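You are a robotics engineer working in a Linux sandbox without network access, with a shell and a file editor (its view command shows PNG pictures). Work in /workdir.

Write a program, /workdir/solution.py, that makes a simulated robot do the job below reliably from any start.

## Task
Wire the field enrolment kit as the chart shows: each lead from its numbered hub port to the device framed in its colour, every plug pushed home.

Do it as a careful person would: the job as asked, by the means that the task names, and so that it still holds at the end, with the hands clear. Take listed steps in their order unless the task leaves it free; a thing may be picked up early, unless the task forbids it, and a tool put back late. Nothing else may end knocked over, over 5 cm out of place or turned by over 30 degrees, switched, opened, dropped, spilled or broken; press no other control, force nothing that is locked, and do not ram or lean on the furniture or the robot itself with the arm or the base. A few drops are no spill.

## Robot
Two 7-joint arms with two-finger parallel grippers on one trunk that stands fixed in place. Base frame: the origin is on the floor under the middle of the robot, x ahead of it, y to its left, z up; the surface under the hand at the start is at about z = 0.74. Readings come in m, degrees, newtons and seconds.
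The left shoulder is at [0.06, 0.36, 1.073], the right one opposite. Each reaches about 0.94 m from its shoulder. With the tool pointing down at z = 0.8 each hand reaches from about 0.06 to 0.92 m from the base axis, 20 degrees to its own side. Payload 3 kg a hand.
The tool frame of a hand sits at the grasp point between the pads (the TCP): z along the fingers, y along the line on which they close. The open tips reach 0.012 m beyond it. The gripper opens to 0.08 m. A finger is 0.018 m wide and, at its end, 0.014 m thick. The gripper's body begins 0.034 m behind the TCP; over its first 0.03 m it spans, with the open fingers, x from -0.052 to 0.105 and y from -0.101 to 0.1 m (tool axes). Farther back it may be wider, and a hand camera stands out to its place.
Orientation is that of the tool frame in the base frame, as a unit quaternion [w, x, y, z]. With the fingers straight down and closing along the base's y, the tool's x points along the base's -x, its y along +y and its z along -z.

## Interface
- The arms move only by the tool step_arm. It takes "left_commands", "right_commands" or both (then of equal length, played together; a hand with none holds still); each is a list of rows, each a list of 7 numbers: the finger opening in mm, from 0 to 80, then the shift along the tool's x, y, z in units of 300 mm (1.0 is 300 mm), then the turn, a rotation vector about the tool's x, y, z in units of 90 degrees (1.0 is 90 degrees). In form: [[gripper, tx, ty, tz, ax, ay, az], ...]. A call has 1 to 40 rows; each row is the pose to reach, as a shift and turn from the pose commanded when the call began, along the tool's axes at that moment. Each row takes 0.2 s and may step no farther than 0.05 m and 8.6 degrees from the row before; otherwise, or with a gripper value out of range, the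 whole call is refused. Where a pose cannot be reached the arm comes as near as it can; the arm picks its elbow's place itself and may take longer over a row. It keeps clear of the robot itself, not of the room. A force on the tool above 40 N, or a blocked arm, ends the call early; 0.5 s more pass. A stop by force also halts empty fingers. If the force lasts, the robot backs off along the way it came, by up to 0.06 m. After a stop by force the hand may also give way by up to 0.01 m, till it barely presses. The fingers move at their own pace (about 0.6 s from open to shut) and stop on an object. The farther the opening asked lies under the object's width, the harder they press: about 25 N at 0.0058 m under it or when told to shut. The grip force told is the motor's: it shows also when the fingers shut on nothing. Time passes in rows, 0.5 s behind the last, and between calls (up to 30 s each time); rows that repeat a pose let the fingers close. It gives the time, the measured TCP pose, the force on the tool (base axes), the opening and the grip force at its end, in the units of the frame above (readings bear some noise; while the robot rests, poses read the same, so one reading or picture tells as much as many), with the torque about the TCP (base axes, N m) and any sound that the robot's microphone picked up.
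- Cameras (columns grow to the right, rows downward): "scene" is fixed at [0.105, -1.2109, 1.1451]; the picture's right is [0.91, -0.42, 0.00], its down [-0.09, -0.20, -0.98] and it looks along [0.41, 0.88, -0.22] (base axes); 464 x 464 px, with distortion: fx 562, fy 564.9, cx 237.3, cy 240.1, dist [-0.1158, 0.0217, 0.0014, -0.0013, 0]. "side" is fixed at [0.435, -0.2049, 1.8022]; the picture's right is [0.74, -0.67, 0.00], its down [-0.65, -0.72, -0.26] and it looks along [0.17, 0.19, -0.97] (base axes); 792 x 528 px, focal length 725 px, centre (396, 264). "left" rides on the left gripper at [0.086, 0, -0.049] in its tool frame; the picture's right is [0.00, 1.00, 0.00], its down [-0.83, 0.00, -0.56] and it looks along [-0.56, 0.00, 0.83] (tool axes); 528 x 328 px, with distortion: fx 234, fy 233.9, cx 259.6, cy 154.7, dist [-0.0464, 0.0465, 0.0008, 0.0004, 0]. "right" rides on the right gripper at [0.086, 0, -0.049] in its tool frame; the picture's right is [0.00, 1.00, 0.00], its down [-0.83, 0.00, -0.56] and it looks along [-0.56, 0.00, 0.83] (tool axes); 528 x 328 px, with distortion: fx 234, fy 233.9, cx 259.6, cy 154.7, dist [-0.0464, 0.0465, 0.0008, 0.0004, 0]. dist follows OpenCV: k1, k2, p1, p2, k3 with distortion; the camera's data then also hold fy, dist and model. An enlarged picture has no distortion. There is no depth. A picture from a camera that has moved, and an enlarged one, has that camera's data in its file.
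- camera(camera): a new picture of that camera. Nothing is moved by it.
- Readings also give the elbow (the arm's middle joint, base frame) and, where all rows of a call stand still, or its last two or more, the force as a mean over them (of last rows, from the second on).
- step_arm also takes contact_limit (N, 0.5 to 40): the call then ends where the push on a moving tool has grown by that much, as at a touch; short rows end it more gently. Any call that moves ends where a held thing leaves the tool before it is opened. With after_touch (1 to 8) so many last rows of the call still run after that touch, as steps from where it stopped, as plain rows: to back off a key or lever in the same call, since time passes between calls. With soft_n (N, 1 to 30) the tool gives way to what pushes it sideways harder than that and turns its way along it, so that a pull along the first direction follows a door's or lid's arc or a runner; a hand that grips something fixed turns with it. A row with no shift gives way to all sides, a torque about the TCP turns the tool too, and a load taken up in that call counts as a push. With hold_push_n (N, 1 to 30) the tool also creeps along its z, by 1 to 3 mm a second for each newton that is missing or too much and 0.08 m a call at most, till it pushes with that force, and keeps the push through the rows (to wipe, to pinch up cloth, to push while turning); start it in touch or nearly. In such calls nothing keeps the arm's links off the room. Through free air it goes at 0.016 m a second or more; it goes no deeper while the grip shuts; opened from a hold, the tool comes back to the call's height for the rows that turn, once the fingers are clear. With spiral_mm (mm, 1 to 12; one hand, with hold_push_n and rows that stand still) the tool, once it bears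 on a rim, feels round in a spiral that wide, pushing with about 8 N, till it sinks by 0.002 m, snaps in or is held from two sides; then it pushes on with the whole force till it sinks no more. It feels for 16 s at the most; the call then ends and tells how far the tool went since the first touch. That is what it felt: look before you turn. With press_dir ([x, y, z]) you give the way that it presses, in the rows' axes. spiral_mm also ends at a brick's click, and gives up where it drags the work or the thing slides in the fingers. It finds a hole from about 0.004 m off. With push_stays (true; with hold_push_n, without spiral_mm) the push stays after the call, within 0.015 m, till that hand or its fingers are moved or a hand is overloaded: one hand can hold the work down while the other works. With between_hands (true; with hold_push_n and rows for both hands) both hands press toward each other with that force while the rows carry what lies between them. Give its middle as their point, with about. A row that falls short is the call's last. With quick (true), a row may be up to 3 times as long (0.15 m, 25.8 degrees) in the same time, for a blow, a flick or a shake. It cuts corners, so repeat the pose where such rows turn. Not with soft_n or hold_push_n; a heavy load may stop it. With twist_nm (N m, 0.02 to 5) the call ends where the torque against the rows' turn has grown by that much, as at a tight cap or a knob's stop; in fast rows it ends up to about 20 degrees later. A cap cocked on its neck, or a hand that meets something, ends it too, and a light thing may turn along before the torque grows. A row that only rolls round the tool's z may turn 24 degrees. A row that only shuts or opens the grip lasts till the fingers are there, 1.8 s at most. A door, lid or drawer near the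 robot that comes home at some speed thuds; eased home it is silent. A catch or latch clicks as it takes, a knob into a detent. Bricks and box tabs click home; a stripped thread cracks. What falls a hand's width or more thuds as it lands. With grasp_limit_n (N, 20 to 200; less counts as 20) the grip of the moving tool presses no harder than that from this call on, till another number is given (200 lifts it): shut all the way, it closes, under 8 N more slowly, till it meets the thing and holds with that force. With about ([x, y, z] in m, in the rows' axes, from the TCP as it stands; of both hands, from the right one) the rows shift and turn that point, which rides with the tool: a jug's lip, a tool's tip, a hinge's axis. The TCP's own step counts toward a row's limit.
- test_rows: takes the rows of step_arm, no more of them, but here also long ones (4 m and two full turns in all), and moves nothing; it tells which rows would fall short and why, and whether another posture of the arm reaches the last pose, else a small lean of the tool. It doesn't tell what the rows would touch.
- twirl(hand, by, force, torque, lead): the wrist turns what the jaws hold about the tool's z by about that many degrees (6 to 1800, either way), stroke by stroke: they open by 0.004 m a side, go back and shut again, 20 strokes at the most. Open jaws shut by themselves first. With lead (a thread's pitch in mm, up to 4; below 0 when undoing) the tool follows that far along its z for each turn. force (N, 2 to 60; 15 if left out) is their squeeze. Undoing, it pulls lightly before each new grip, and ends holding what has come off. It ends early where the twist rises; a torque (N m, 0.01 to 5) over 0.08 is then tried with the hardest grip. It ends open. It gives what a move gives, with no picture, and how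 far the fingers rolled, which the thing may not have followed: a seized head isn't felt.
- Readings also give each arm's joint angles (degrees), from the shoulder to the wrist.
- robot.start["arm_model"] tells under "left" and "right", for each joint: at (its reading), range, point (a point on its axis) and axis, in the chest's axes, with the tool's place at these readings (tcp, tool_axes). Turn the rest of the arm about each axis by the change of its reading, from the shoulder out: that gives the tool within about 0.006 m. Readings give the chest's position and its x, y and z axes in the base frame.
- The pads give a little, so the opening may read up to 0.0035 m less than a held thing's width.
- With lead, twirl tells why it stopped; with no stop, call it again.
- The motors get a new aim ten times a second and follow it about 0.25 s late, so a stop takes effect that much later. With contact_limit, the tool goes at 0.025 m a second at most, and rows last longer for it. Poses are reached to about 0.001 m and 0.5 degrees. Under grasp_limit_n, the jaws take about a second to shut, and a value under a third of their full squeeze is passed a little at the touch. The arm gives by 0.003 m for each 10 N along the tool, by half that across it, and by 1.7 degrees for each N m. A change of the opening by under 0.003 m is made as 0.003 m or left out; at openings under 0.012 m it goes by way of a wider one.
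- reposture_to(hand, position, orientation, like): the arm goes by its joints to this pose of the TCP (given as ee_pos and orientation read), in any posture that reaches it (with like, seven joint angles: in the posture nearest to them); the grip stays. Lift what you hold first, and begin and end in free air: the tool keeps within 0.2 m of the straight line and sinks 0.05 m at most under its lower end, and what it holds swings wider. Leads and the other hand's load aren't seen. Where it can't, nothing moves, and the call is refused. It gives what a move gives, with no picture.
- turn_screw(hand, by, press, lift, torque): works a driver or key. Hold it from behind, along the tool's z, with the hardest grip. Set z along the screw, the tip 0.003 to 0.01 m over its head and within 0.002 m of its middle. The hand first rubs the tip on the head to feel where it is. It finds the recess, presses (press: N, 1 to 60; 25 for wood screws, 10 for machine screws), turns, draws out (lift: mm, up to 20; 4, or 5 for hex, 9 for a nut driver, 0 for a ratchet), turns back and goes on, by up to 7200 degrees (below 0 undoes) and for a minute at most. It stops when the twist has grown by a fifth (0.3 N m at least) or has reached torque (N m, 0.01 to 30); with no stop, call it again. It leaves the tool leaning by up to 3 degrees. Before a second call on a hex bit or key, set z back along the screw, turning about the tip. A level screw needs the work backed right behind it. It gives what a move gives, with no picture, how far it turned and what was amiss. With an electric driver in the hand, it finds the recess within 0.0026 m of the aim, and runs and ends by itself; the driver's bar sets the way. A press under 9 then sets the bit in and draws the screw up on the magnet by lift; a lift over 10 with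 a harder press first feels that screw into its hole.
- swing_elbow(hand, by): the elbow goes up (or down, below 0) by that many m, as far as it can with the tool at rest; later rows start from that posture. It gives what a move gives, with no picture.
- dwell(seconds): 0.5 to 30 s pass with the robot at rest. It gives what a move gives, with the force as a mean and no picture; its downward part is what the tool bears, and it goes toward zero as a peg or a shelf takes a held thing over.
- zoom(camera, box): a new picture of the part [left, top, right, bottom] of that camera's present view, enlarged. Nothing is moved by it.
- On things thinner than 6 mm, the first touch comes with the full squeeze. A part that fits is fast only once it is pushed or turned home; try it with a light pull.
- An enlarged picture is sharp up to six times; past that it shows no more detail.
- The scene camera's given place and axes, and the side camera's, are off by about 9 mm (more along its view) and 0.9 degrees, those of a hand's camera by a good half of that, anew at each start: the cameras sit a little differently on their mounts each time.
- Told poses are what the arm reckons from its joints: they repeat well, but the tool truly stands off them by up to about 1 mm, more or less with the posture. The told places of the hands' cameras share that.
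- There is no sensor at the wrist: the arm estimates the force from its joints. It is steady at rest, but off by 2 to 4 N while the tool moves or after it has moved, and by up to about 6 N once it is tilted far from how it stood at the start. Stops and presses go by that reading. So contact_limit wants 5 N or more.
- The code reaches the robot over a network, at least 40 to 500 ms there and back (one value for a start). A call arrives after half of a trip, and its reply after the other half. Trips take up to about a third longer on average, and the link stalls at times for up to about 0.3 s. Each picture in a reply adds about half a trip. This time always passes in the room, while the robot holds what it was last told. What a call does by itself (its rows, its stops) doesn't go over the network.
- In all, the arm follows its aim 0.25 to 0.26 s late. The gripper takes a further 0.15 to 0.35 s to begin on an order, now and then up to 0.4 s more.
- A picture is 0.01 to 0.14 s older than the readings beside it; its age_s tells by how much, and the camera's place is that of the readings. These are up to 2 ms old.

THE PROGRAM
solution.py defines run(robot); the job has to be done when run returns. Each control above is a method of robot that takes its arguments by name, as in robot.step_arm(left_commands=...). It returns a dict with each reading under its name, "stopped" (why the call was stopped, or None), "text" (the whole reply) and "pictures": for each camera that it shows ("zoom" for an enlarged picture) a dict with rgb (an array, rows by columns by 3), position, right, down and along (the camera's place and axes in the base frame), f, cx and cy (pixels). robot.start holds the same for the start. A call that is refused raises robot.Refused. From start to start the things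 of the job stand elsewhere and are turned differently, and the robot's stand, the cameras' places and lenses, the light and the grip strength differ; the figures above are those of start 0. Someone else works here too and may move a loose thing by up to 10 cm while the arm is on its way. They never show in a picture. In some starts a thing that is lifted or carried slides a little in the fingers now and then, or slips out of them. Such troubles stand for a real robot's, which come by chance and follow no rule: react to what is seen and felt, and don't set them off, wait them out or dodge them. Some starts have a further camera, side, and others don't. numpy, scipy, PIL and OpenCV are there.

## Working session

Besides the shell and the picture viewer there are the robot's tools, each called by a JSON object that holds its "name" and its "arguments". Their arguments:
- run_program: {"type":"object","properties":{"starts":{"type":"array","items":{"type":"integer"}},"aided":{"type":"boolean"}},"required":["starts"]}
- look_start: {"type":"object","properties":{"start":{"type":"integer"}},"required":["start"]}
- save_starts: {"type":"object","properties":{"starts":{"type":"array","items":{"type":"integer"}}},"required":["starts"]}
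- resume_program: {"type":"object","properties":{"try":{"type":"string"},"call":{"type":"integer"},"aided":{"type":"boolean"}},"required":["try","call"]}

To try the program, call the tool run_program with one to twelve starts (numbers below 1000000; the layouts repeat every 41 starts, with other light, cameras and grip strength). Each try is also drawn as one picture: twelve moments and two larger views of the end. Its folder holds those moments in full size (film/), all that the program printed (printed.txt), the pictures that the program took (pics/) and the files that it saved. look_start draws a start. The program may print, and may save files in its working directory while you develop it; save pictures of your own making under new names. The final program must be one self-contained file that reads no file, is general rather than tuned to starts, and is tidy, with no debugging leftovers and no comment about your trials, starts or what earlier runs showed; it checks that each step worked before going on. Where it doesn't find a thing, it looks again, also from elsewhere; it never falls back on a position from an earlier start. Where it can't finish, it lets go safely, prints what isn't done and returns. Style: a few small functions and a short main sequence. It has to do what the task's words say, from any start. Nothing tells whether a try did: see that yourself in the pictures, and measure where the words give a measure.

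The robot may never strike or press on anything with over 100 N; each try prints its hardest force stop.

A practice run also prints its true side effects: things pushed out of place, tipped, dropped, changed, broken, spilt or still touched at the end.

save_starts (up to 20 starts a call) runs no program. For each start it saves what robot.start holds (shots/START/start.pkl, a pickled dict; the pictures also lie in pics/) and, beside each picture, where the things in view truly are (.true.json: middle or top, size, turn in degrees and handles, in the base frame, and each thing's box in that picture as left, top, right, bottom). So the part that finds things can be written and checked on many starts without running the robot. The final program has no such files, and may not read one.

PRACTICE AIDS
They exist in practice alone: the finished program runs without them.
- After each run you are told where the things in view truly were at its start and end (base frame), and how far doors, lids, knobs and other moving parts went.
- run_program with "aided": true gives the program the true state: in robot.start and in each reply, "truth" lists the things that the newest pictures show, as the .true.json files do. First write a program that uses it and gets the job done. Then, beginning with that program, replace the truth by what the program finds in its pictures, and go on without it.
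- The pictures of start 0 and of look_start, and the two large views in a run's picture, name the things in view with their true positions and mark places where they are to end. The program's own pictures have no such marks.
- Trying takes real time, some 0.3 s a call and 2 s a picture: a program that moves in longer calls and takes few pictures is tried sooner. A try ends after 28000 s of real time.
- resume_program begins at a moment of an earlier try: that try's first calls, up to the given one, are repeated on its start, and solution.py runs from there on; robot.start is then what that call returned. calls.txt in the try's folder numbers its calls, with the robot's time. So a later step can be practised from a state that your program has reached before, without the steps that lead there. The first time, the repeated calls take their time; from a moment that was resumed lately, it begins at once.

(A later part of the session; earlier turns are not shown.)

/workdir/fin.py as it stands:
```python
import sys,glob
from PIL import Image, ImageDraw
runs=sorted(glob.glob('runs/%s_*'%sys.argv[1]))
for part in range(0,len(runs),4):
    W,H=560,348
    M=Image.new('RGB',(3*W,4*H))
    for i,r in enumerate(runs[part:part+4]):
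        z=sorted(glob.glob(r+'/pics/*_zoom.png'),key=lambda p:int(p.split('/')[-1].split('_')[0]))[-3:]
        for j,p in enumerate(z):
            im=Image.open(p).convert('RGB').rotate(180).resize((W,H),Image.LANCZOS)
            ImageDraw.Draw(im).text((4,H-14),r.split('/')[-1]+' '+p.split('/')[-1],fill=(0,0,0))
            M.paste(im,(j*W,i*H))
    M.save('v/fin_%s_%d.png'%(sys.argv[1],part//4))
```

View /workdir/v/fin_051_0.png

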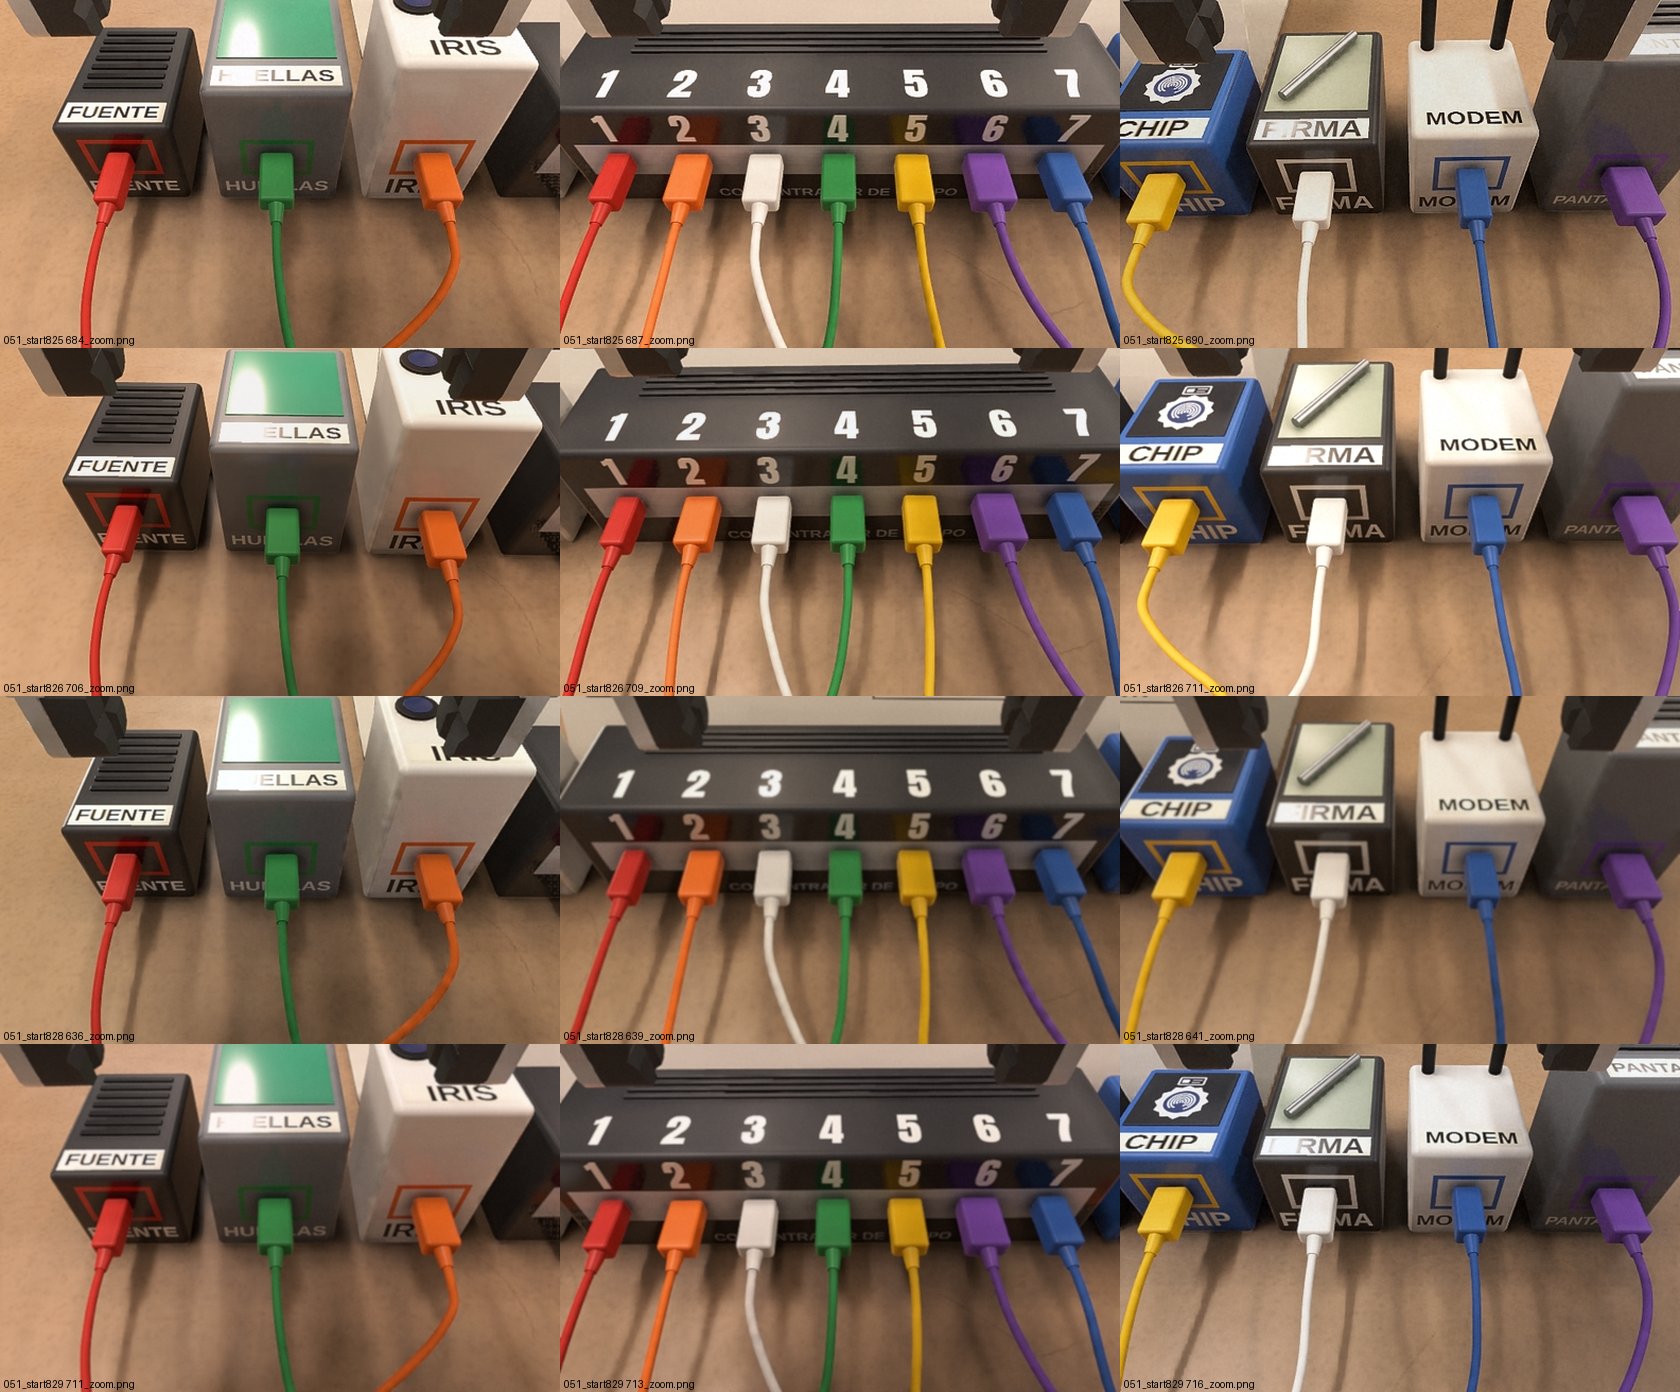

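View /workdir/v/fin_051_1.png

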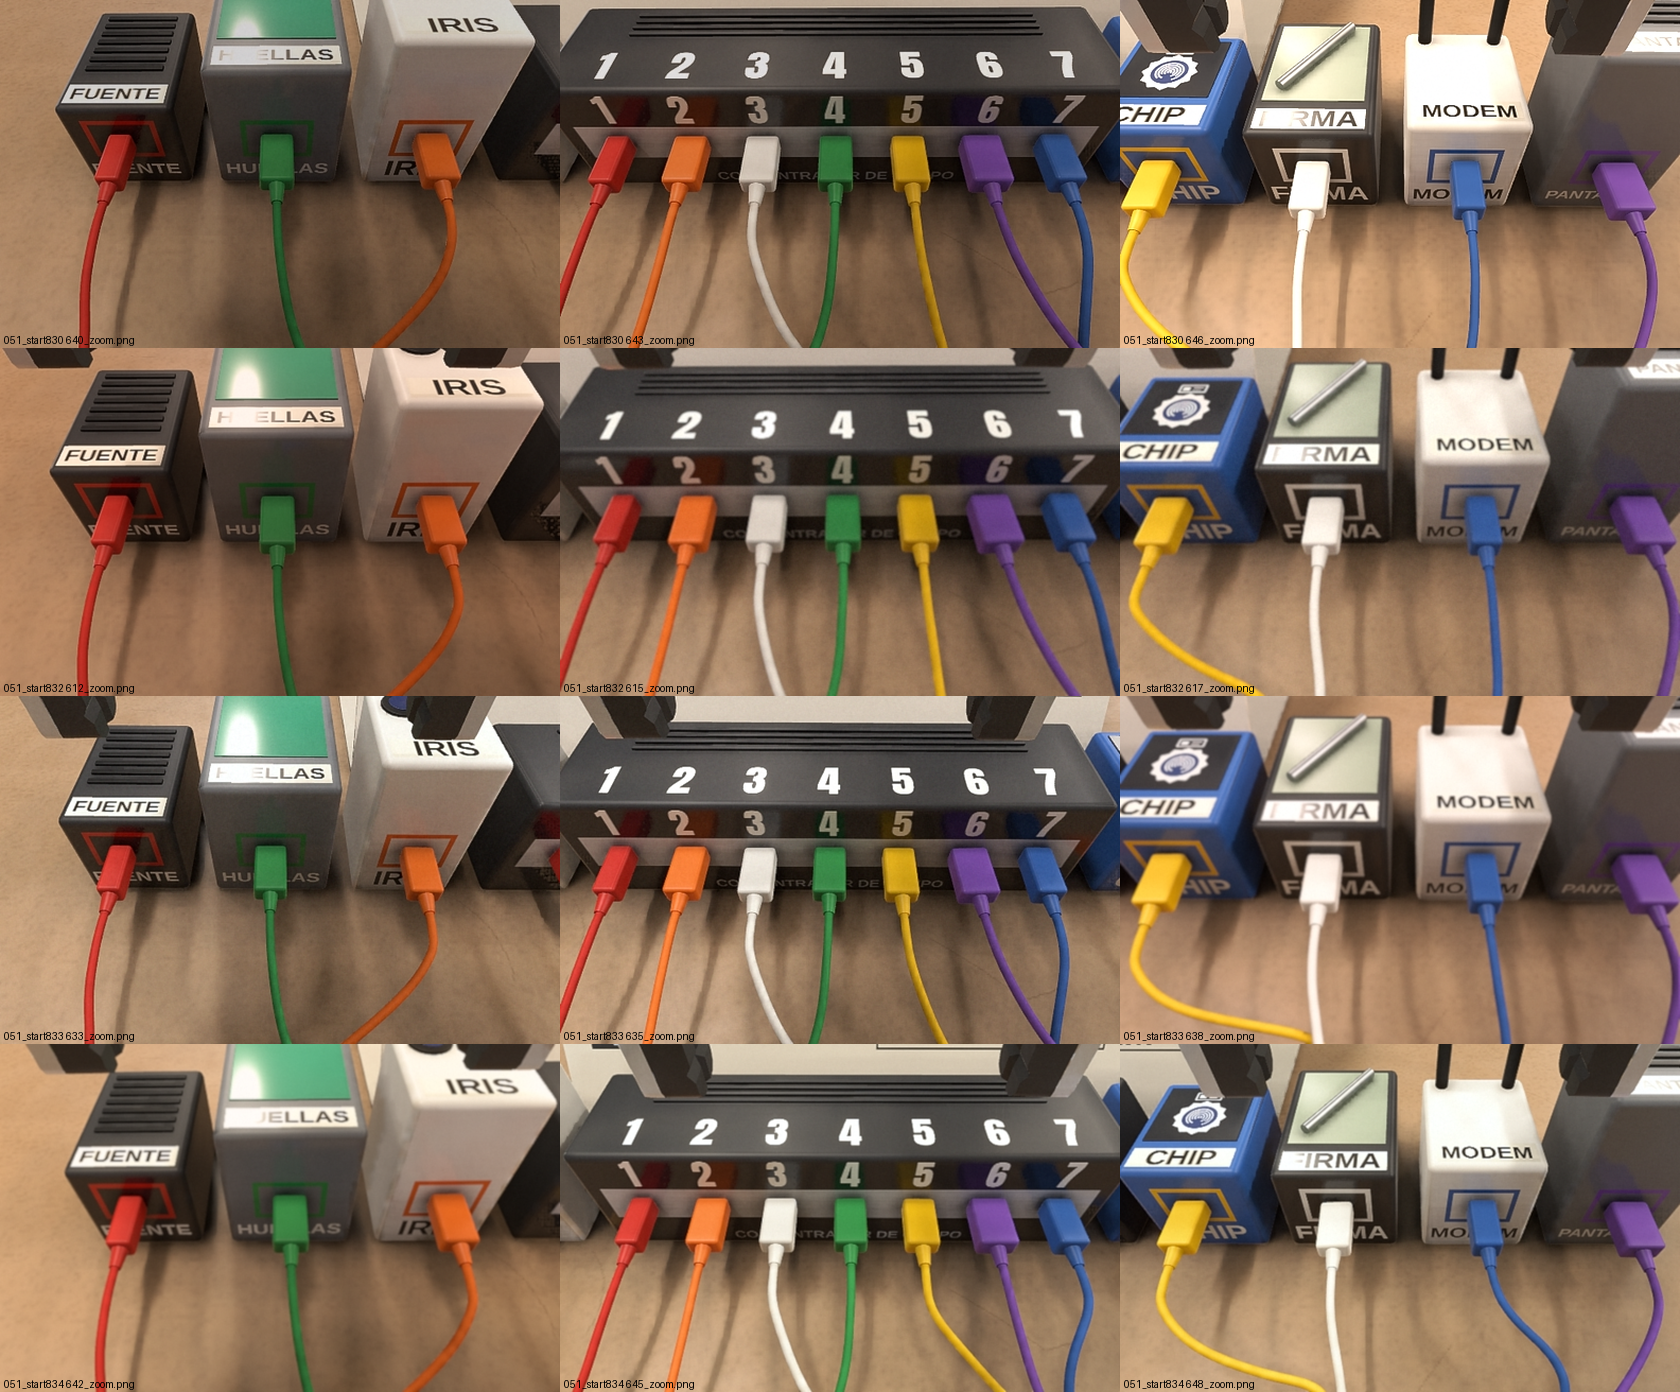

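View /workdir/v/fin_051_2.png

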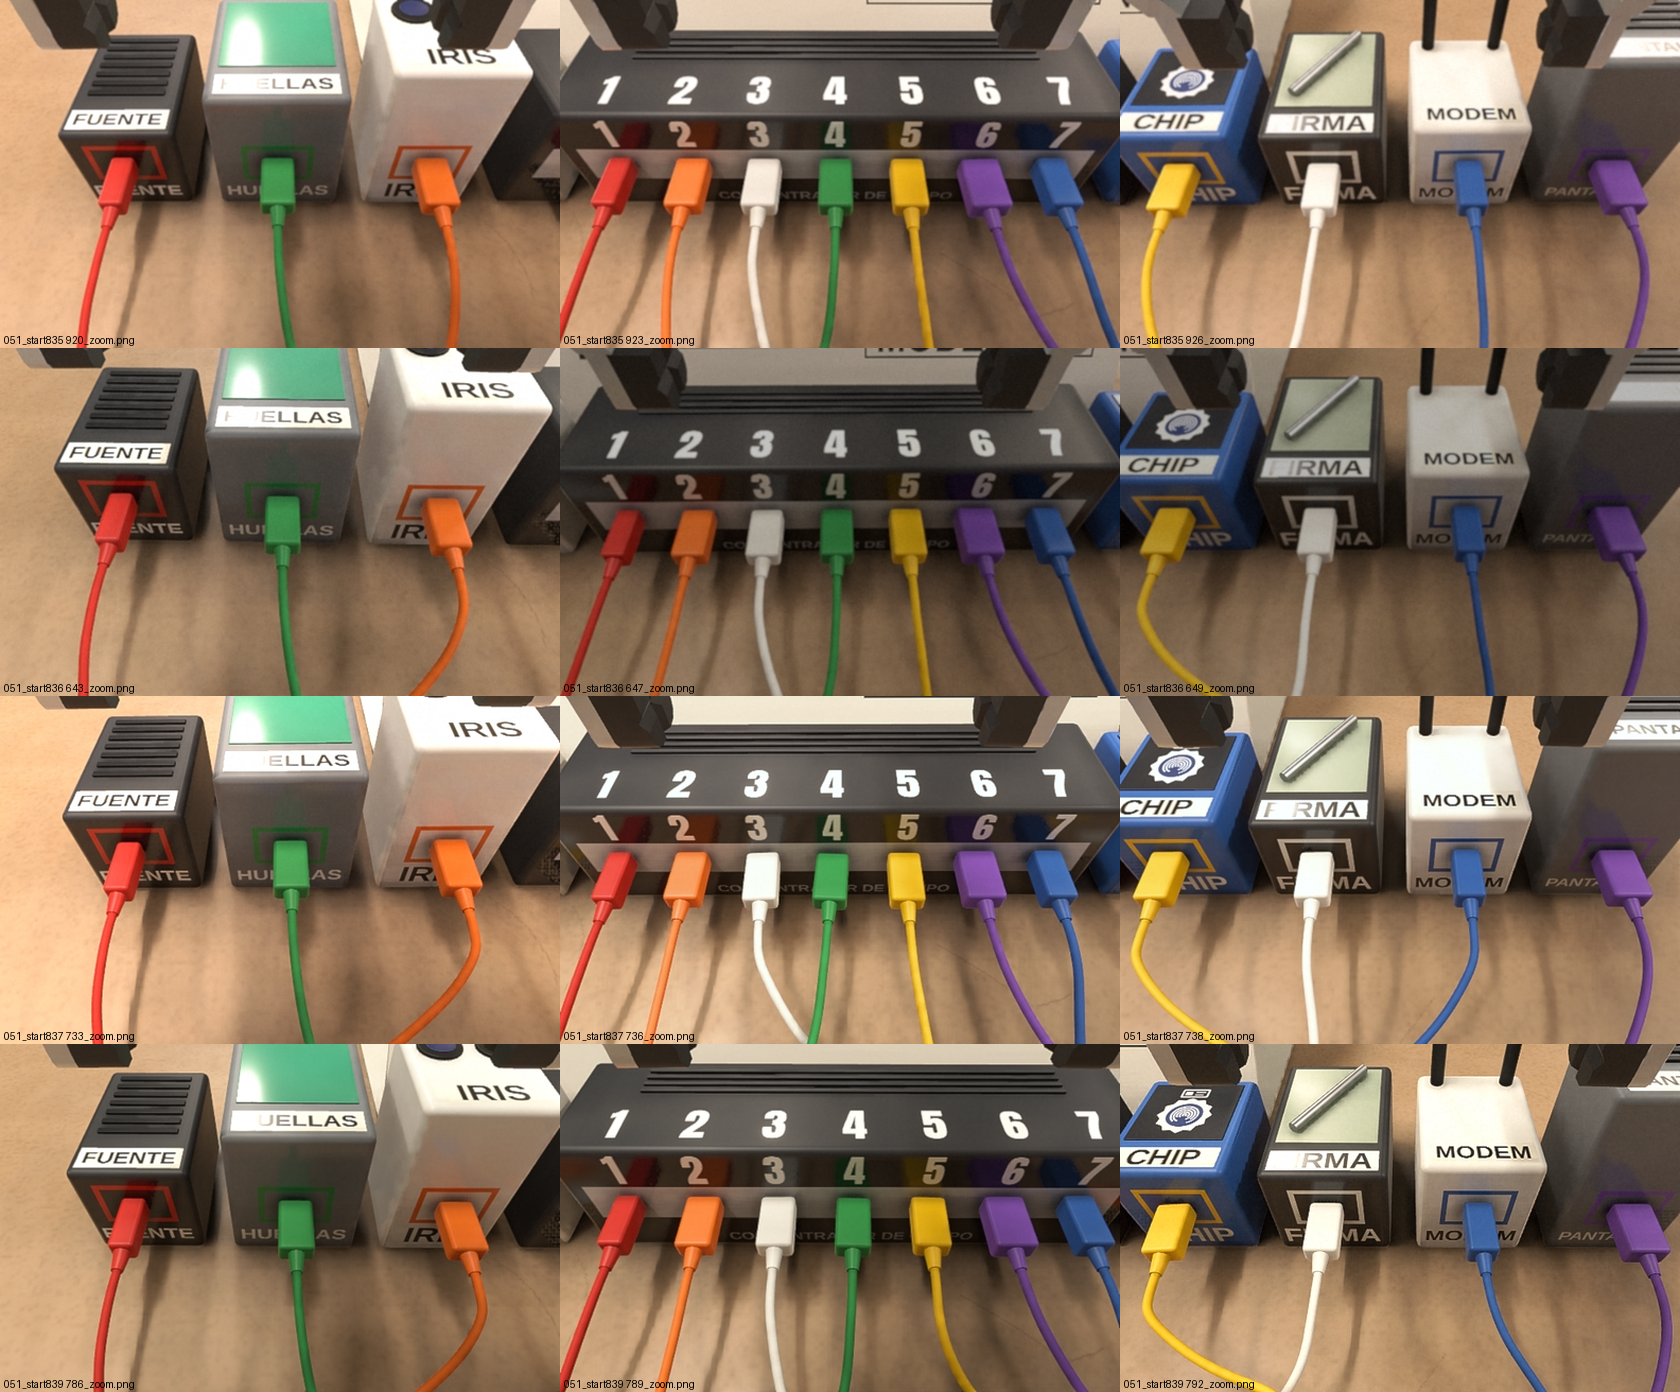

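{"name": "run_program", "arguments": {"starts": [840,841,842,843,844,845,846,848,849,850,851,852]}}

```text
start 840: the program ran to its end; ended at 1609 s after 679 calls; force stops 0; side effects: none; picture: runs/052_start840/film.png
truly, at the start (base frame, m): red lead middle [0.408, -0.016, 0.743]; red plug middle [0.421, 0.257, 0.746], turned -3.0 degrees; red plug middle [0.395, -0.288, 0.746], turned 177.0 degrees; green lead middle [0.309, -0.084, 0.743]; green plug middle [0.324, 0.188, 0.745], turned -3.0 degrees; green plug middle [0.293, -0.356, 0.745], turned 177.0 degrees; orange lead middle [0.478, -0.092, 0.743]; orange plug middle [0.487, 0.18, 0.745], turned -2.0 degrees; orange plug middle [0.469, -0.364, 0.745], turned 178.0 degrees; yellow lead middle [0.444, -0.085, 0.743]; yellow plug middle [0.452, 0.188, 0.745], turned -2.0 degrees; yellow plug middle [0.436, -0.357, 0.745], turned 178.0 degrees; white lead middle [0.533, -0.193, 0.743]; white plug middle [0.523, 0.08, 0.745], turned 1.0 degrees; white plug middle [0.543, -0.465, 0.745], turned -178.0 degrees; blue lead middle [0.497, -0.185, 0.743]
truly, at the end (base frame, m): red lead middle [0.437, 0.141, 0.757]; red plug middle [0.569, 0.26, 0.78], turned -90.0 degrees; red plug middle [0.57, 0.014, 0.78], turned -90.0 degrees; green lead middle [0.441, 0.037, 0.759]; green plug middle [0.568, 0.178, 0.78], turned -90.0 degrees; green plug middle [0.569, -0.1, 0.78], turned -90.0 degrees; orange lead middle [0.45, 0.084, 0.757]; orange plug middle [0.568, 0.097, 0.78], turned -91.0 degrees; orange plug middle [0.569, -0.024, 0.78], turned -90.0 degrees; yellow lead middle [0.452, -0.259, 0.758]; yellow plug middle [0.569, -0.138, 0.78], turned -90.0 degrees; yellow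 plug middle [0.569, -0.297, 0.78], turned -90.0 degrees; white lead middle [0.449, -0.222, 0.757]; white plug middle [0.569, -0.062, 0.78], turned -90.0 degrees; white plug middle [0.569, -0.377, 0.78], turned -90.0 degrees; blue lead middle [0.441, -0.349, 0.756]

start 841: the program ran to its end; ended at 1676 s after 706 calls; force stops 0; side effects: none; picture: runs/052_start841/film.png
truly, at the start (base frame, m): red lead middle [0.454, -0.068, 0.743]; red plug middle [0.431, 0.202, 0.746], turned -4.0 degrees; red plug middle [0.474, -0.339, 0.746], turned -175.0 degrees; green lead middle [0.37, -0.067, 0.743]; green plug middle [0.34, 0.204, 0.745], turned 6.0 degrees; green plug middle [0.4, -0.338, 0.745], turned -174.0 degrees; orange lead middle [0.566, 0.086, 0.743]; orange plug middle [0.621, 0.353, 0.745], turned -11.0 degrees; orange plug middle [0.538, -0.183, 0.745], turned -176.0 degrees; yellow lead middle [0.507, -0.078, 0.743]; yellow plug middle [0.492, 0.194, 0.745], turned 1.0 degrees; yellow plug middle [0.526, -0.35, 0.745], turned -178.0 degrees; white lead middle [0.565, 0.081, 0.743]; white plug middle [0.547, 0.352, 0.745], turned 6.0 degrees; white plug middle [0.583, -0.191, 0.745], turned -176.0 degrees; blue lead middle [0.547, 0.001, 0.744]
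truly, at the end (base frame, m): red lead middle [0.488, 0.239, 0.757]; red plug middle [0.62, 0.36, 0.78], turned -90.0 degrees; red plug middle [0.62, 0.114, 0.78], turned -90.0 degrees; green lead middle [0.492, 0.136, 0.76]; green plug middle [0.619, 0.278, 0.781], turned -90.0 degrees; green plug middle [0.619, 0.0, 0.78], turned -90.0 degrees; orange lead middle [0.502, 0.186, 0.757]; orange plug middle [0.62, 0.197, 0.78], turned -90.0 degrees; orange plug middle [0.619, 0.076, 0.78], turned -90.0 degrees; yellow lead middle [0.483, -0.123, 0.755]; yellow plug middle [0.619, -0.038, 0.78], turned -90.0 degrees; yellow plug middle [0.619, -0.197, 0.78], turned -90.0 degrees; white lead middle [0.508, -0.14, 0.757]; white plug middle [0.619, 0.038, 0.78], turned -90.0 degrees; white plug middle [0.619, -0.277, 0.78], turned -90.0 degrees; blue lead middle [0.491, -0.241, 0.756]

start 842: the program ran to its end; ended at 2495 s after 1016 calls; force stops 0; side effects: none; picture: runs/052_start842/film.png
truly, at the start (base frame, m): red lead middle [0.67, -0.106, 0.745]; red plug middle [0.719, 0.161, 0.746], turned -9.0 degrees; red plug middle [0.622, -0.373, 0.746], turned 170.0 degrees; green lead middle [0.501, -0.088, 0.743]; green plug middle [0.561, 0.169, 0.746], turned -32.0 degrees; green plug middle [0.505, -0.359, 0.745], turned -179.0 degrees; orange lead middle [0.593, -0.101, 0.743]; orange plug middle [0.599, 0.171, 0.745], turned -1.0 degrees; orange plug middle [0.586, -0.374, 0.745], turned 179.0 degrees; yellow lead middle [0.573, 0.008, 0.743]; yellow plug middle [0.583, 0.281, 0.745], turned -2.0 degrees; yellow plug middle [0.564, -0.264, 0.745], turned 178.0 degrees; white lead middle [0.688, -0.006, 0.744]; white plug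 middle [0.678, 0.265, 0.745], turned 2.0 degrees; white plug middle [0.702, -0.277, 0.745], turned -177.0 degrees; blue lead middle [0.666, 0.081, 0.744]
truly, at the end (base frame, m): red lead middle [0.591, 0.245, 0.756]; red plug middle [0.72, 0.36, 0.78], turned -90.0 degrees; red plug middle [0.72, 0.114, 0.78], turned -90.0 degrees; green lead middle [0.592, 0.138, 0.76]; green plug middle [0.72, 0.278, 0.78], turned -90.0 degrees; green plug middle [0.719, 0.0, 0.78], turned -90.0 degrees; orange lead middle [0.584, 0.148, 0.756]; orange plug middle [0.72, 0.197, 0.78], turned -90.0 degrees; orange plug middle [0.719, 0.075, 0.78], turned -90.0 degrees; yellow lead middle [0.582, -0.114, 0.755]; yellow plug middle [0.719, -0.038, 0.78], turned -90.0 degrees; yellow plug middle [0.719, -0.197, 0.78], turned -90.0 degrees; white lead middle [0.604, -0.117, 0.753]; white plug middle [0.719, 0.037, 0.779], turned -88.0 degrees; white plug middle [0.719, -0.278, 0.781], turned -89.0 degrees; blue lead middle [0.623, -0.231, 0.756]

start 843: the program ran to its end; ended at 1802 s after 752 calls; force stops 0; side effects: none; picture: runs/052_start843/film.png
truly, at the start (base frame, m): red lead middle [0.429, -0.006, 0.743]; red plug middle [0.419, 0.267, 0.746], turned 2.0 degrees; red plug middle [0.439, -0.278, 0.746], turned -178.0 degrees; green lead middle [0.349, -0.106, 0.743]; green plug middle [0.358, 0.166, 0.745], turned 1.0 degrees; green plug middle [0.339, -0.379, 0.745], turned 178.0 degrees; orange lead middle [0.532, 0.004, 0.743]; orange plug middle [0.547, 0.275, 0.745], turned -1.0 degrees; orange plug middle [0.514, -0.267, 0.745], turned 176.0 degrees; yellow lead middle [0.496, -0.085, 0.743]; yellow plug middle [0.516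, 0.186, 0.746], turned -12.0 degrees; yellow plug middle [0.491, -0.357, 0.745], turned 179.0 degrees; white lead middle [0.585, -0.136, 0.743]; white plug middle [0.616, 0.134, 0.745], turned -7.0 degrees; white plug middle [0.555, -0.407, 0.745], turned 174.0 degrees; blue lead middle [0.54, -0.008, 0.745]
truly, at the end (base frame, m): red lead middle [0.488, 0.137, 0.757]; red plug middle [0.62, 0.26, 0.78], turned -90.0 degrees; red plug middle [0.62, 0.014, 0.78], turned -90.0 degrees; green lead middle [0.492, 0.037, 0.759]; green plug middle [0.62, 0.178, 0.78], turned -90.0 degrees; green plug middle [0.619, -0.1, 0.779], turned -90.0 degrees; orange lead middle [0.497, 0.078, 0.756]; orange plug middle [0.619, 0.097, 0.779], turned -90.0 degrees; orange plug middle [0.619, -0.024, 0.78], turned -90.0 degrees; yellow lead middle [0.517, -0.268, 0.759]; yellow plug middle [0.619, -0.138, 0.78], turned -90.0 degrees; yellow plug middle [0.619, -0.297, 0.78], turned -90.0 degrees; white lead middle [0.51, -0.235, 0.754]; white plug middle [0.619, -0.062, 0.779], turned -92.0 degrees; white plug middle [0.619, -0.378, 0.779], turned -89.0 degrees; blue lead middle [0.508, -0.331, 0.756]

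start 844: the program ran to its end; ended at 1278 s after 603 calls; force stops 0; side effects: none; picture: runs/052_start844/film.png
truly, at the start (base frame, m): red lead middle [0.639, -0.133, 0.743]; red plug middle [0.593, 0.134, 0.746], turned 2.0 degrees; red plug middle [0.685, -0.402, 0.746], turned -173.0 degrees; green lead middle [0.517, -0.039, 0.743]; green plug middle [0.528, 0.234, 0.745], turned -2.0 degrees; green plug middle [0.506, -0.311, 0.745], turned 178.0 degrees; orange lead middle [0.645, 0.045, 0.743]; orange plug middle [0.633, 0.317, 0.745], turned 2.0 degrees; orange plug middle [0.627, -0.223, 0.746], turned 161.0 degrees; yellow lead middle [0.618, -0.061, 0.743]; yellow plug middle [0.625, 0.211, 0.745], turned 0.0 degrees; yellow plug middle [0.612, -0.333, 0.745], turned 178.0 degrees; white lead middle [0.745, -0.021, 0.743]; white plug middle [0.732, 0.251, 0.745], turned 3.0 degrees; white plug middle [0.757, -0.294, 0.745], turned -177.0 degrees; blue lead middle [0.695, -0.05, 0.743]
truly, at the end (base frame, m): red lead middle [0.637, 0.184, 0.757]; red plug middle [0.77, 0.31, 0.78], turned -90.0 degrees; red plug middle [0.769, 0.064, 0.78], turned -90.0 degrees; green lead middle [0.642, 0.089, 0.758]; green plug middle [0.769, 0.228, 0.78], turned -90.0 degrees; green plug middle [0.769, -0.05, 0.78], turned -90.0 degrees; orange lead middle [0.63, 0.077, 0.758]; orange plug middle [0.769, 0.147, 0.78], turned -90.0 degrees; orange plug middle [0.769, 0.026, 0.78], turned -90.0 degrees; yellow lead middle [0.643, -0.199, 0.758]; yellow plug middle [0.769, -0.088, 0.78], turned -90.0 degrees; yellow plug middle [0.769, -0.247, 0.78], turned -89.0 degrees; white lead middle [0.649, -0.175, 0.759]; white plug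 middle [0.769, -0.012, 0.78], turned -90.0 degrees; white plug middle [0.769, -0.327, 0.78], turned -90.0 degrees; blue lead middle [0.639, -0.294, 0.756]

start 845: the program ran to its end; ended at 1769 s after 752 calls; force stops 0; side effects: none; picture: runs/052_start845/film.png
truly, at the start (base frame, m): red lead middle [0.465, 0.042, 0.743]; red plug middle [0.427, 0.312, 0.746], turned 8.0 degrees; red plug middle [0.503, -0.228, 0.746], turned -172.0 degrees; green lead middle [0.401, -0.066, 0.743]; green plug middle [0.386, 0.206, 0.745], turned 3.0 degrees; green plug middle [0.413, -0.337, 0.745], turned 178.0 degrees; orange lead middle [0.617, -0.14, 0.743]; orange plug middle [0.615, 0.132, 0.745], turned 4.0 degrees; orange plug middle [0.598, -0.412, 0.745], turned 175.0 degrees; yellow lead middle [0.517, -0.141, 0.743]; yellow plug middle [0.52, 0.131, 0.745], turned -1.0 degrees; yellow plug middle [0.514, -0.414, 0.745], turned 179.0 degrees; white lead middle [0.66, -0.052, 0.743]; white plug middle [0.656, 0.221, 0.745], turned 2.0 degrees; white plug middle [0.661, -0.324, 0.745], turned 180.0 degrees; blue lead middle [0.595, -0.05, 0.743]
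truly, at the end (base frame, m): red lead middle [0.538, 0.189, 0.757]; red plug middle [0.67, 0.31, 0.78], turned -90.0 degrees; red plug middle [0.67, 0.064, 0.78], turned -90.0 degrees; green lead middle [0.542, 0.086, 0.76]; green plug middle [0.669, 0.228, 0.78], turned -89.0 degrees; green plug middle [0.669, -0.05, 0.78], turned -90.0 degrees; orange lead middle [0.551, 0.132, 0.758]; orange plug middle [0.67, 0.147, 0.78], turned -90.0 degrees; orange plug middle [0.669, 0.025, 0.78], turned -90.0 degrees; yellow lead middle [0.537, -0.189, 0.757]; yellow plug middle [0.669, -0.088, 0.78], turned -90.0 degrees; yellow plug middle [0.669, -0.248, 0.78], turned -88.0 degrees; white lead middle [0.55, -0.172, 0.757]; white plug middle [0.669, -0.012, 0.78], turned -90.0 degrees; white plug middle [0.669, -0.327, 0.78], turned -90.0 degrees; blue lead middle [0.54, -0.295, 0.756]

start 846: the program ran to its end; ended at 1400 s after 607 calls; force stops 0; side effects: none; picture: runs/052_start846/film.png
truly, at the start (base frame, m): red lead middle [0.587, -0.005, 0.744]; red plug middle [0.573, 0.255, 0.746], turned -16.0 degrees; red plug middle [0.655, -0.263, 0.746], turned -176.0 degrees; green lead middle [0.404, -0.041, 0.743]; green plug middle [0.39, 0.231, 0.745], turned 3.0 degrees; green plug middle [0.418, -0.313, 0.745], turned -177.0 degrees; orange lead middle [0.588, -0.008, 0.743]; orange plug middle [0.648, 0.256, 0.745], turned -21.0 degrees; orange plug middle [0.551, -0.278, 0.745], turned 171.0 degrees; yellow lead middle [0.531, -0.098, 0.743]; yellow plug middle [0.538, 0.174, 0.745], turned -2.0 degrees; yellow plug middle [0.524, -0.37, 0.745], turned 179.0 degrees; white lead middle [0.615, -0.102, 0.743]; white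 plug middle [0.639, 0.168, 0.745], turned -2.0 degrees; white plug middle [0.611, -0.373, 0.745], turned -176.0 degrees; blue lead middle [0.59, -0.203, 0.743]
truly, at the end (base frame, m): red lead middle [0.537, 0.132, 0.757]; red plug middle [0.669, 0.26, 0.78], turned -90.0 degrees; red plug middle [0.67, 0.014, 0.78], turned -90.0 degrees; green lead middle [0.542, 0.037, 0.759]; green plug middle [0.669, 0.178, 0.78], turned -90.0 degrees; green plug middle [0.669, -0.1, 0.78], turned -90.0 degrees; orange lead middle [0.547, 0.08, 0.757]; orange plug middle [0.669, 0.097, 0.78], turned -90.0 degrees; orange plug middle [0.669, -0.024, 0.78], turned -90.0 degrees; yellow lead middle [0.565, -0.274, 0.759]; yellow plug middle [0.669, -0.138, 0.78], turned -90.0 degrees; yellow plug middle [0.669, -0.297, 0.78], turned -90.0 degrees; white lead middle [0.555, -0.234, 0.756]; white plug middle [0.669, -0.062, 0.779], turned -88.0 degrees; white plug middle [0.669, -0.377, 0.78], turned -90.0 degrees; blue lead middle [0.549, -0.319, 0.757]

start 848: the program ran to its end; ended at 1548 s after 707 calls; force stops 0; side effects: none; picture: runs/052_start848/film.png
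truly, at the start (base frame, m): red lead middle [0.549, -0.15, 0.743]; red plug middle [0.549, 0.123, 0.746], turned 0.0 degrees; red plug middle [0.549, -0.423, 0.746], turned 180.0 degrees; green lead middle [0.485, -0.072, 0.743]; green plug middle [0.509, 0.2, 0.745], turned -5.0 degrees; green plug middle [0.461, -0.343, 0.745], turned 175.0 degrees; orange lead middle [0.622, -0.126, 0.743]; orange plug middle [0.615, 0.144, 0.745], turned -6.0 degrees; orange plug middle [0.626, -0.397, 0.745], turned -179.0 degrees; yellow lead middle [0.615, -0.032, 0.744]; yellow plug middle [0.66, 0.224, 0.745], turned 12.0 degrees; yellow plug middle [0.586, -0.284, 0.745], turned -158.0 degrees; white lead middle [0.692, -0.233, 0.744]; white plug middle [0.725, 0.037, 0.745], turned -3.0 degrees; white plug middle [0.656, -0.503, 0.745], turned 173.0 degrees; blue lead middle [0.714, -0.064, 0.743]
truly, at the end (base frame, m): red lead middle [0.588, 0.091, 0.757]; red plug middle [0.719, 0.21, 0.78], turned -90.0 degrees; red plug middle [0.72, -0.036, 0.78], turned -90.0 degrees; green lead middle [0.592, -0.013, 0.759]; green plug middle [0.719, 0.128, 0.78], turned -90.0 degrees; green plug middle [0.719, -0.15, 0.78], turned -90.0 degrees; orange lead middle [0.601, 0.033, 0.757]; orange plug middle [0.719, 0.047, 0.78], turned -90.0 degrees; orange plug middle [0.719, -0.074, 0.779], turned -89.0 degrees; yellow lead middle [0.624, -0.325, 0.76]; yellow plug middle [0.719, -0.188, 0.78], turned -90.0 degrees; yellow plug middle [0.719, -0.348, 0.78], turned -90.0 degrees; white lead middle [0.605, -0.278, 0.756]; white plug middle [0.719, -0.112, 0.78], turned -90.0 degrees; white plug middle [0.719, -0.427, 0.78], turned -90.0 degrees; blue lead middle [0.594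, -0.402, 0.755]

start 849: the program ran to its end; ended at 1350 s after 617 calls; force stops 0; side effects: none; picture: runs/052_start849/film.png
truly, at the start (base frame, m): red lead middle [0.549, -0.05, 0.743]; red plug middle [0.549, 0.223, 0.746], turned 0.0 degrees; red plug middle [0.549, -0.323, 0.746], turned 180.0 degrees; green lead middle [0.508, 0.042, 0.743]; green plug middle [0.496, 0.303, 0.745], turned 19.0 degrees; green plug middle [0.468, -0.222, 0.745], turned -177.0 degrees; orange lead middle [0.622, -0.046, 0.743]; orange plug middle [0.624, 0.227, 0.745], turned 0.0 degrees; orange plug middle [0.621, -0.318, 0.745], turned 180.0 degrees; yellow lead middle [0.694, -0.157, 0.743]; yellow plug middle [0.72, 0.114, 0.745], turned -5.0 degrees; yellow plug middle [0.679, -0.428, 0.745], turned 177.0 degrees; white lead middle [0.698, -0.048, 0.743]; white plug middle [0.671, 0.222, 0.745], turned 7.0 degrees; white plug middle [0.719, -0.317, 0.745], turned 172.0 degrees; blue lead middle [0.712, 0.03, 0.744]
truly, at the end (base frame, m): red lead middle [0.588, 0.188, 0.757]; red plug middle [0.72, 0.31, 0.78], turned -90.0 degrees; red plug middle [0.72, 0.064, 0.78], turned -90.0 degrees; green lead middle [0.592, 0.086, 0.759]; green plug middle [0.719, 0.228, 0.779], turned -90.0 degrees; green plug middle [0.719, -0.05, 0.78], turned -90.0 degrees; orange lead middle [0.598, 0.127, 0.757]; orange plug middle [0.719, 0.147, 0.779], turned -90.0 degrees; orange plug middle [0.719, 0.026, 0.78], turned -90.0 degrees; yellow lead middle [0.616, -0.219, 0.761]; yellow plug middle [0.719, -0.088, 0.78], turned -90.0 degrees; yellow plug middle [0.719, -0.248, 0.78], turned -89.0 degrees; white lead middle [0.602, -0.173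, 0.756]; white plug middle [0.719, -0.012, 0.78], turned -90.0 degrees; white plug middle [0.719, -0.328, 0.78], turned -89.0 degrees; blue lead middle [0.598, -0.285, 0.758]

start 850: the program ran to its end; ended at 1579 s after 702 calls; force stops 0; side effects: none; picture: runs/052_start850/film.png
truly, at the start (base frame, m): red lead middle [0.629, 0.101, 0.743]; red plug middle [0.674, 0.37, 0.746], turned -10.0 degrees; red plug middle [0.583, -0.168, 0.746], turned 170.0 degrees; green lead middle [0.546, -0.083, 0.743]; green plug middle [0.525, 0.188, 0.745], turned 5.0 degrees; green plug middle [0.57, -0.353, 0.745], turned -175.0 degrees; orange lead middle [0.734, -0.074, 0.743]; orange plug middle [0.757, 0.196, 0.745], turned 0.0 degrees; orange plug middle [0.704, -0.344, 0.745], turned 175.0 degrees; yellow lead middle [0.651, 0.079, 0.743]; yellow plug middle [0.626, 0.341, 0.745], turned -13.0 degrees; yellow plug middle [0.635, -0.179, 0.745], turned 156.0 degrees; white lead middle [0.703, 0.015, 0.743]; white plug middle [0.685, 0.285, 0.745], turned 8.0 degrees; white plug middle [0.727, -0.255, 0.746], turned -166.0 degrees; blue lead middle [0.727, -0.113, 0.744]
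truly, at the end (base frame, m): red lead middle [0.638, 0.239, 0.757]; red plug middle [0.77, 0.36, 0.78], turned -90.0 degrees; red plug middle [0.77, 0.114, 0.78], turned -90.0 degrees; green lead middle [0.642, 0.136, 0.759]; green plug middle [0.769, 0.277, 0.78], turned -89.0 degrees; green plug middle [0.769, 0.0, 0.78], turned -91.0 degrees; orange lead middle [0.649, 0.176, 0.757]; orange plug middle [0.769, 0.197, 0.78], turned -90.0 degrees; orange plug middle [0.769, 0.075, 0.78], turned -88.0 degrees; yellow lead middle [0.631, -0.112, 0.757]; yellow plug middle [0.769, -0.038, 0.78], turned -90.0 degrees; yellow plug middle [0.769, -0.198, 0.78], turned -90.0 degrees; white lead middle [0.65, -0.122, 0.757]; white plug middle [0.769, 0.037, 0.78], turned -89.0 degrees; white plug middle [0.769, -0.277, 0.78], turned -90.0 degrees; blue lead middle [0.638, -0.233, 0.756]

start 851: the program ran to its end; ended at 1748 s after 693 calls; force stops 0; side effects: none; picture: runs/052_start851/film.png
truly, at the start (base frame, m): red lead middle [0.449, 0.0, 0.743]; red plug middle [0.449, 0.273, 0.746], turned 0.0 degrees; red plug middle [0.449, -0.273, 0.746], turned 180.0 degrees; green lead middle [0.361, -0.107, 0.743]; green plug middle [0.343, 0.165, 0.745], turned 4.0 degrees; green plug middle [0.378, -0.379, 0.745], turned -176.0 degrees; orange lead middle [0.545, 0.084, 0.743]; orange plug middle [0.496, 0.352, 0.745], turned 11.0 degrees; orange plug middle [0.578, -0.185, 0.745], turned 179.0 degrees; yellow lead middle [0.49, -0.021, 0.743]; yellow plug middle [0.495, 0.251, 0.745], turned -1.0 degrees; yellow plug middle [0.485, -0.293, 0.745], turned 179.0 degrees; white lead middle [0.6, 0.018, 0.743]; white plug middle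 [0.588, 0.29, 0.745], turned 2.0 degrees; white plug middle [0.61, -0.254, 0.745], turned -178.0 degrees; blue lead middle [0.556, -0.095, 0.743]
truly, at the end (base frame, m): red lead middle [0.488, 0.237, 0.758]; red plug middle [0.62, 0.36, 0.78], turned -90.0 degrees; red plug middle [0.62, 0.114, 0.78], turned -90.0 degrees; green lead middle [0.492, 0.136, 0.76]; green plug middle [0.619, 0.277, 0.78], turned -90.0 degrees; green plug middle [0.619, 0.0, 0.78], turned -90.0 degrees; orange lead middle [0.498, 0.172, 0.756]; orange plug middle [0.62, 0.197, 0.78], turned -90.0 degrees; orange plug middle [0.619, 0.076, 0.78], turned -90.0 degrees; yellow lead middle [0.481, -0.112, 0.757]; yellow plug middle [0.619, -0.038, 0.78], turned -90.0 degrees; yellow plug middle [0.619, -0.197, 0.779], turned -90.0 degrees; white lead middle [0.499, -0.124, 0.757]; white plug middle [0.619, 0.038, 0.78], turned -90.0 degrees; white plug middle [0.619, -0.277, 0.78], turned -90.0 degrees; blue lead middle [0.489, -0.237, 0.755]

start 852: the program ran to its end; ended at 1470 s after 649 calls; force stops 0; side effects: none; picture: runs/052_start852/film.png
truly, at the start (base frame, m): red lead middle [0.447, 0.185, 0.743]; red plug middle [0.442, 0.458, 0.746], turned 1.0 degrees; red plug middle [0.452, -0.088, 0.746], turned -179.0 degrees; green lead middle [0.356, 0.08, 0.743]; green plug middle [0.408, 0.341, 0.745], turned -16.0 degrees; green plug middle [0.372, -0.187, 0.745], turned -175.0 degrees; orange lead middle [0.524, 0.137, 0.743]; orange plug middle [0.521, 0.409, 0.745], turned 0.0 degrees; orange plug middle [0.54, -0.135, 0.745], turned -174.0 degrees; yellow lead middle [0.502, -0.025, 0.743]; yellow plug middle [0.466, 0.246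, 0.745], turned 8.0 degrees; yellow plug middle [0.538, -0.295, 0.745], turned -172.0 degrees; white lead middle [0.612, 0.025, 0.743]; white plug middle [0.623, 0.297, 0.745], turned -2.0 degrees; white plug middle [0.6, -0.247, 0.745], turned 178.0 degrees; blue lead middle [0.601, 0.189, 0.743]
truly, at the end (base frame, m): red lead middle [0.488, 0.341, 0.757]; red plug middle [0.619, 0.46, 0.78], turned -90.0 degrees; red plug middle [0.62, 0.214, 0.78], turned -90.0 degrees; green lead middle [0.491, 0.238, 0.759]; green plug middle [0.619, 0.378, 0.78], turned -90.0 degrees; green plug middle [0.619, 0.1, 0.779], turned -91.0 degrees; orange lead middle [0.501, 0.285, 0.757]; orange plug middle [0.62, 0.297, 0.78], turned -90.0 degrees; orange plug middle [0.619, 0.176, 0.78], turned -90.0 degrees; yellow lead middle [0.504, -0.055, 0.757]; yellow plug middle [0.619, 0.062, 0.78], turned -90.0 degrees; yellow plug middle [0.619, -0.097, 0.78], turned -90.0 degrees; white lead middle [0.503, -0.021, 0.756]; white plug middle [0.619, 0.138, 0.78], turned -90.0 degrees; white plug middle [0.619, -0.177, 0.78], turned -90.0 degrees; blue lead middle [0.489, -0.125, 0.755]
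```

```bash
cd /workdir; for d in runs/052_*; do echo "$d: $(cat $d/printed.txt | head -5)"; done; python3 fin.py 052
```

```text
runs/052_start840: 
runs/052_start841: 
runs/052_start842: 
runs/052_start843: 
runs/052_start844: 
runs/052_start845: 
runs/052_start846: 
runs/052_start848: 
runs/052_start849: 
runs/052_start850: 
runs/052_start851: 
runs/052_start852: 
```

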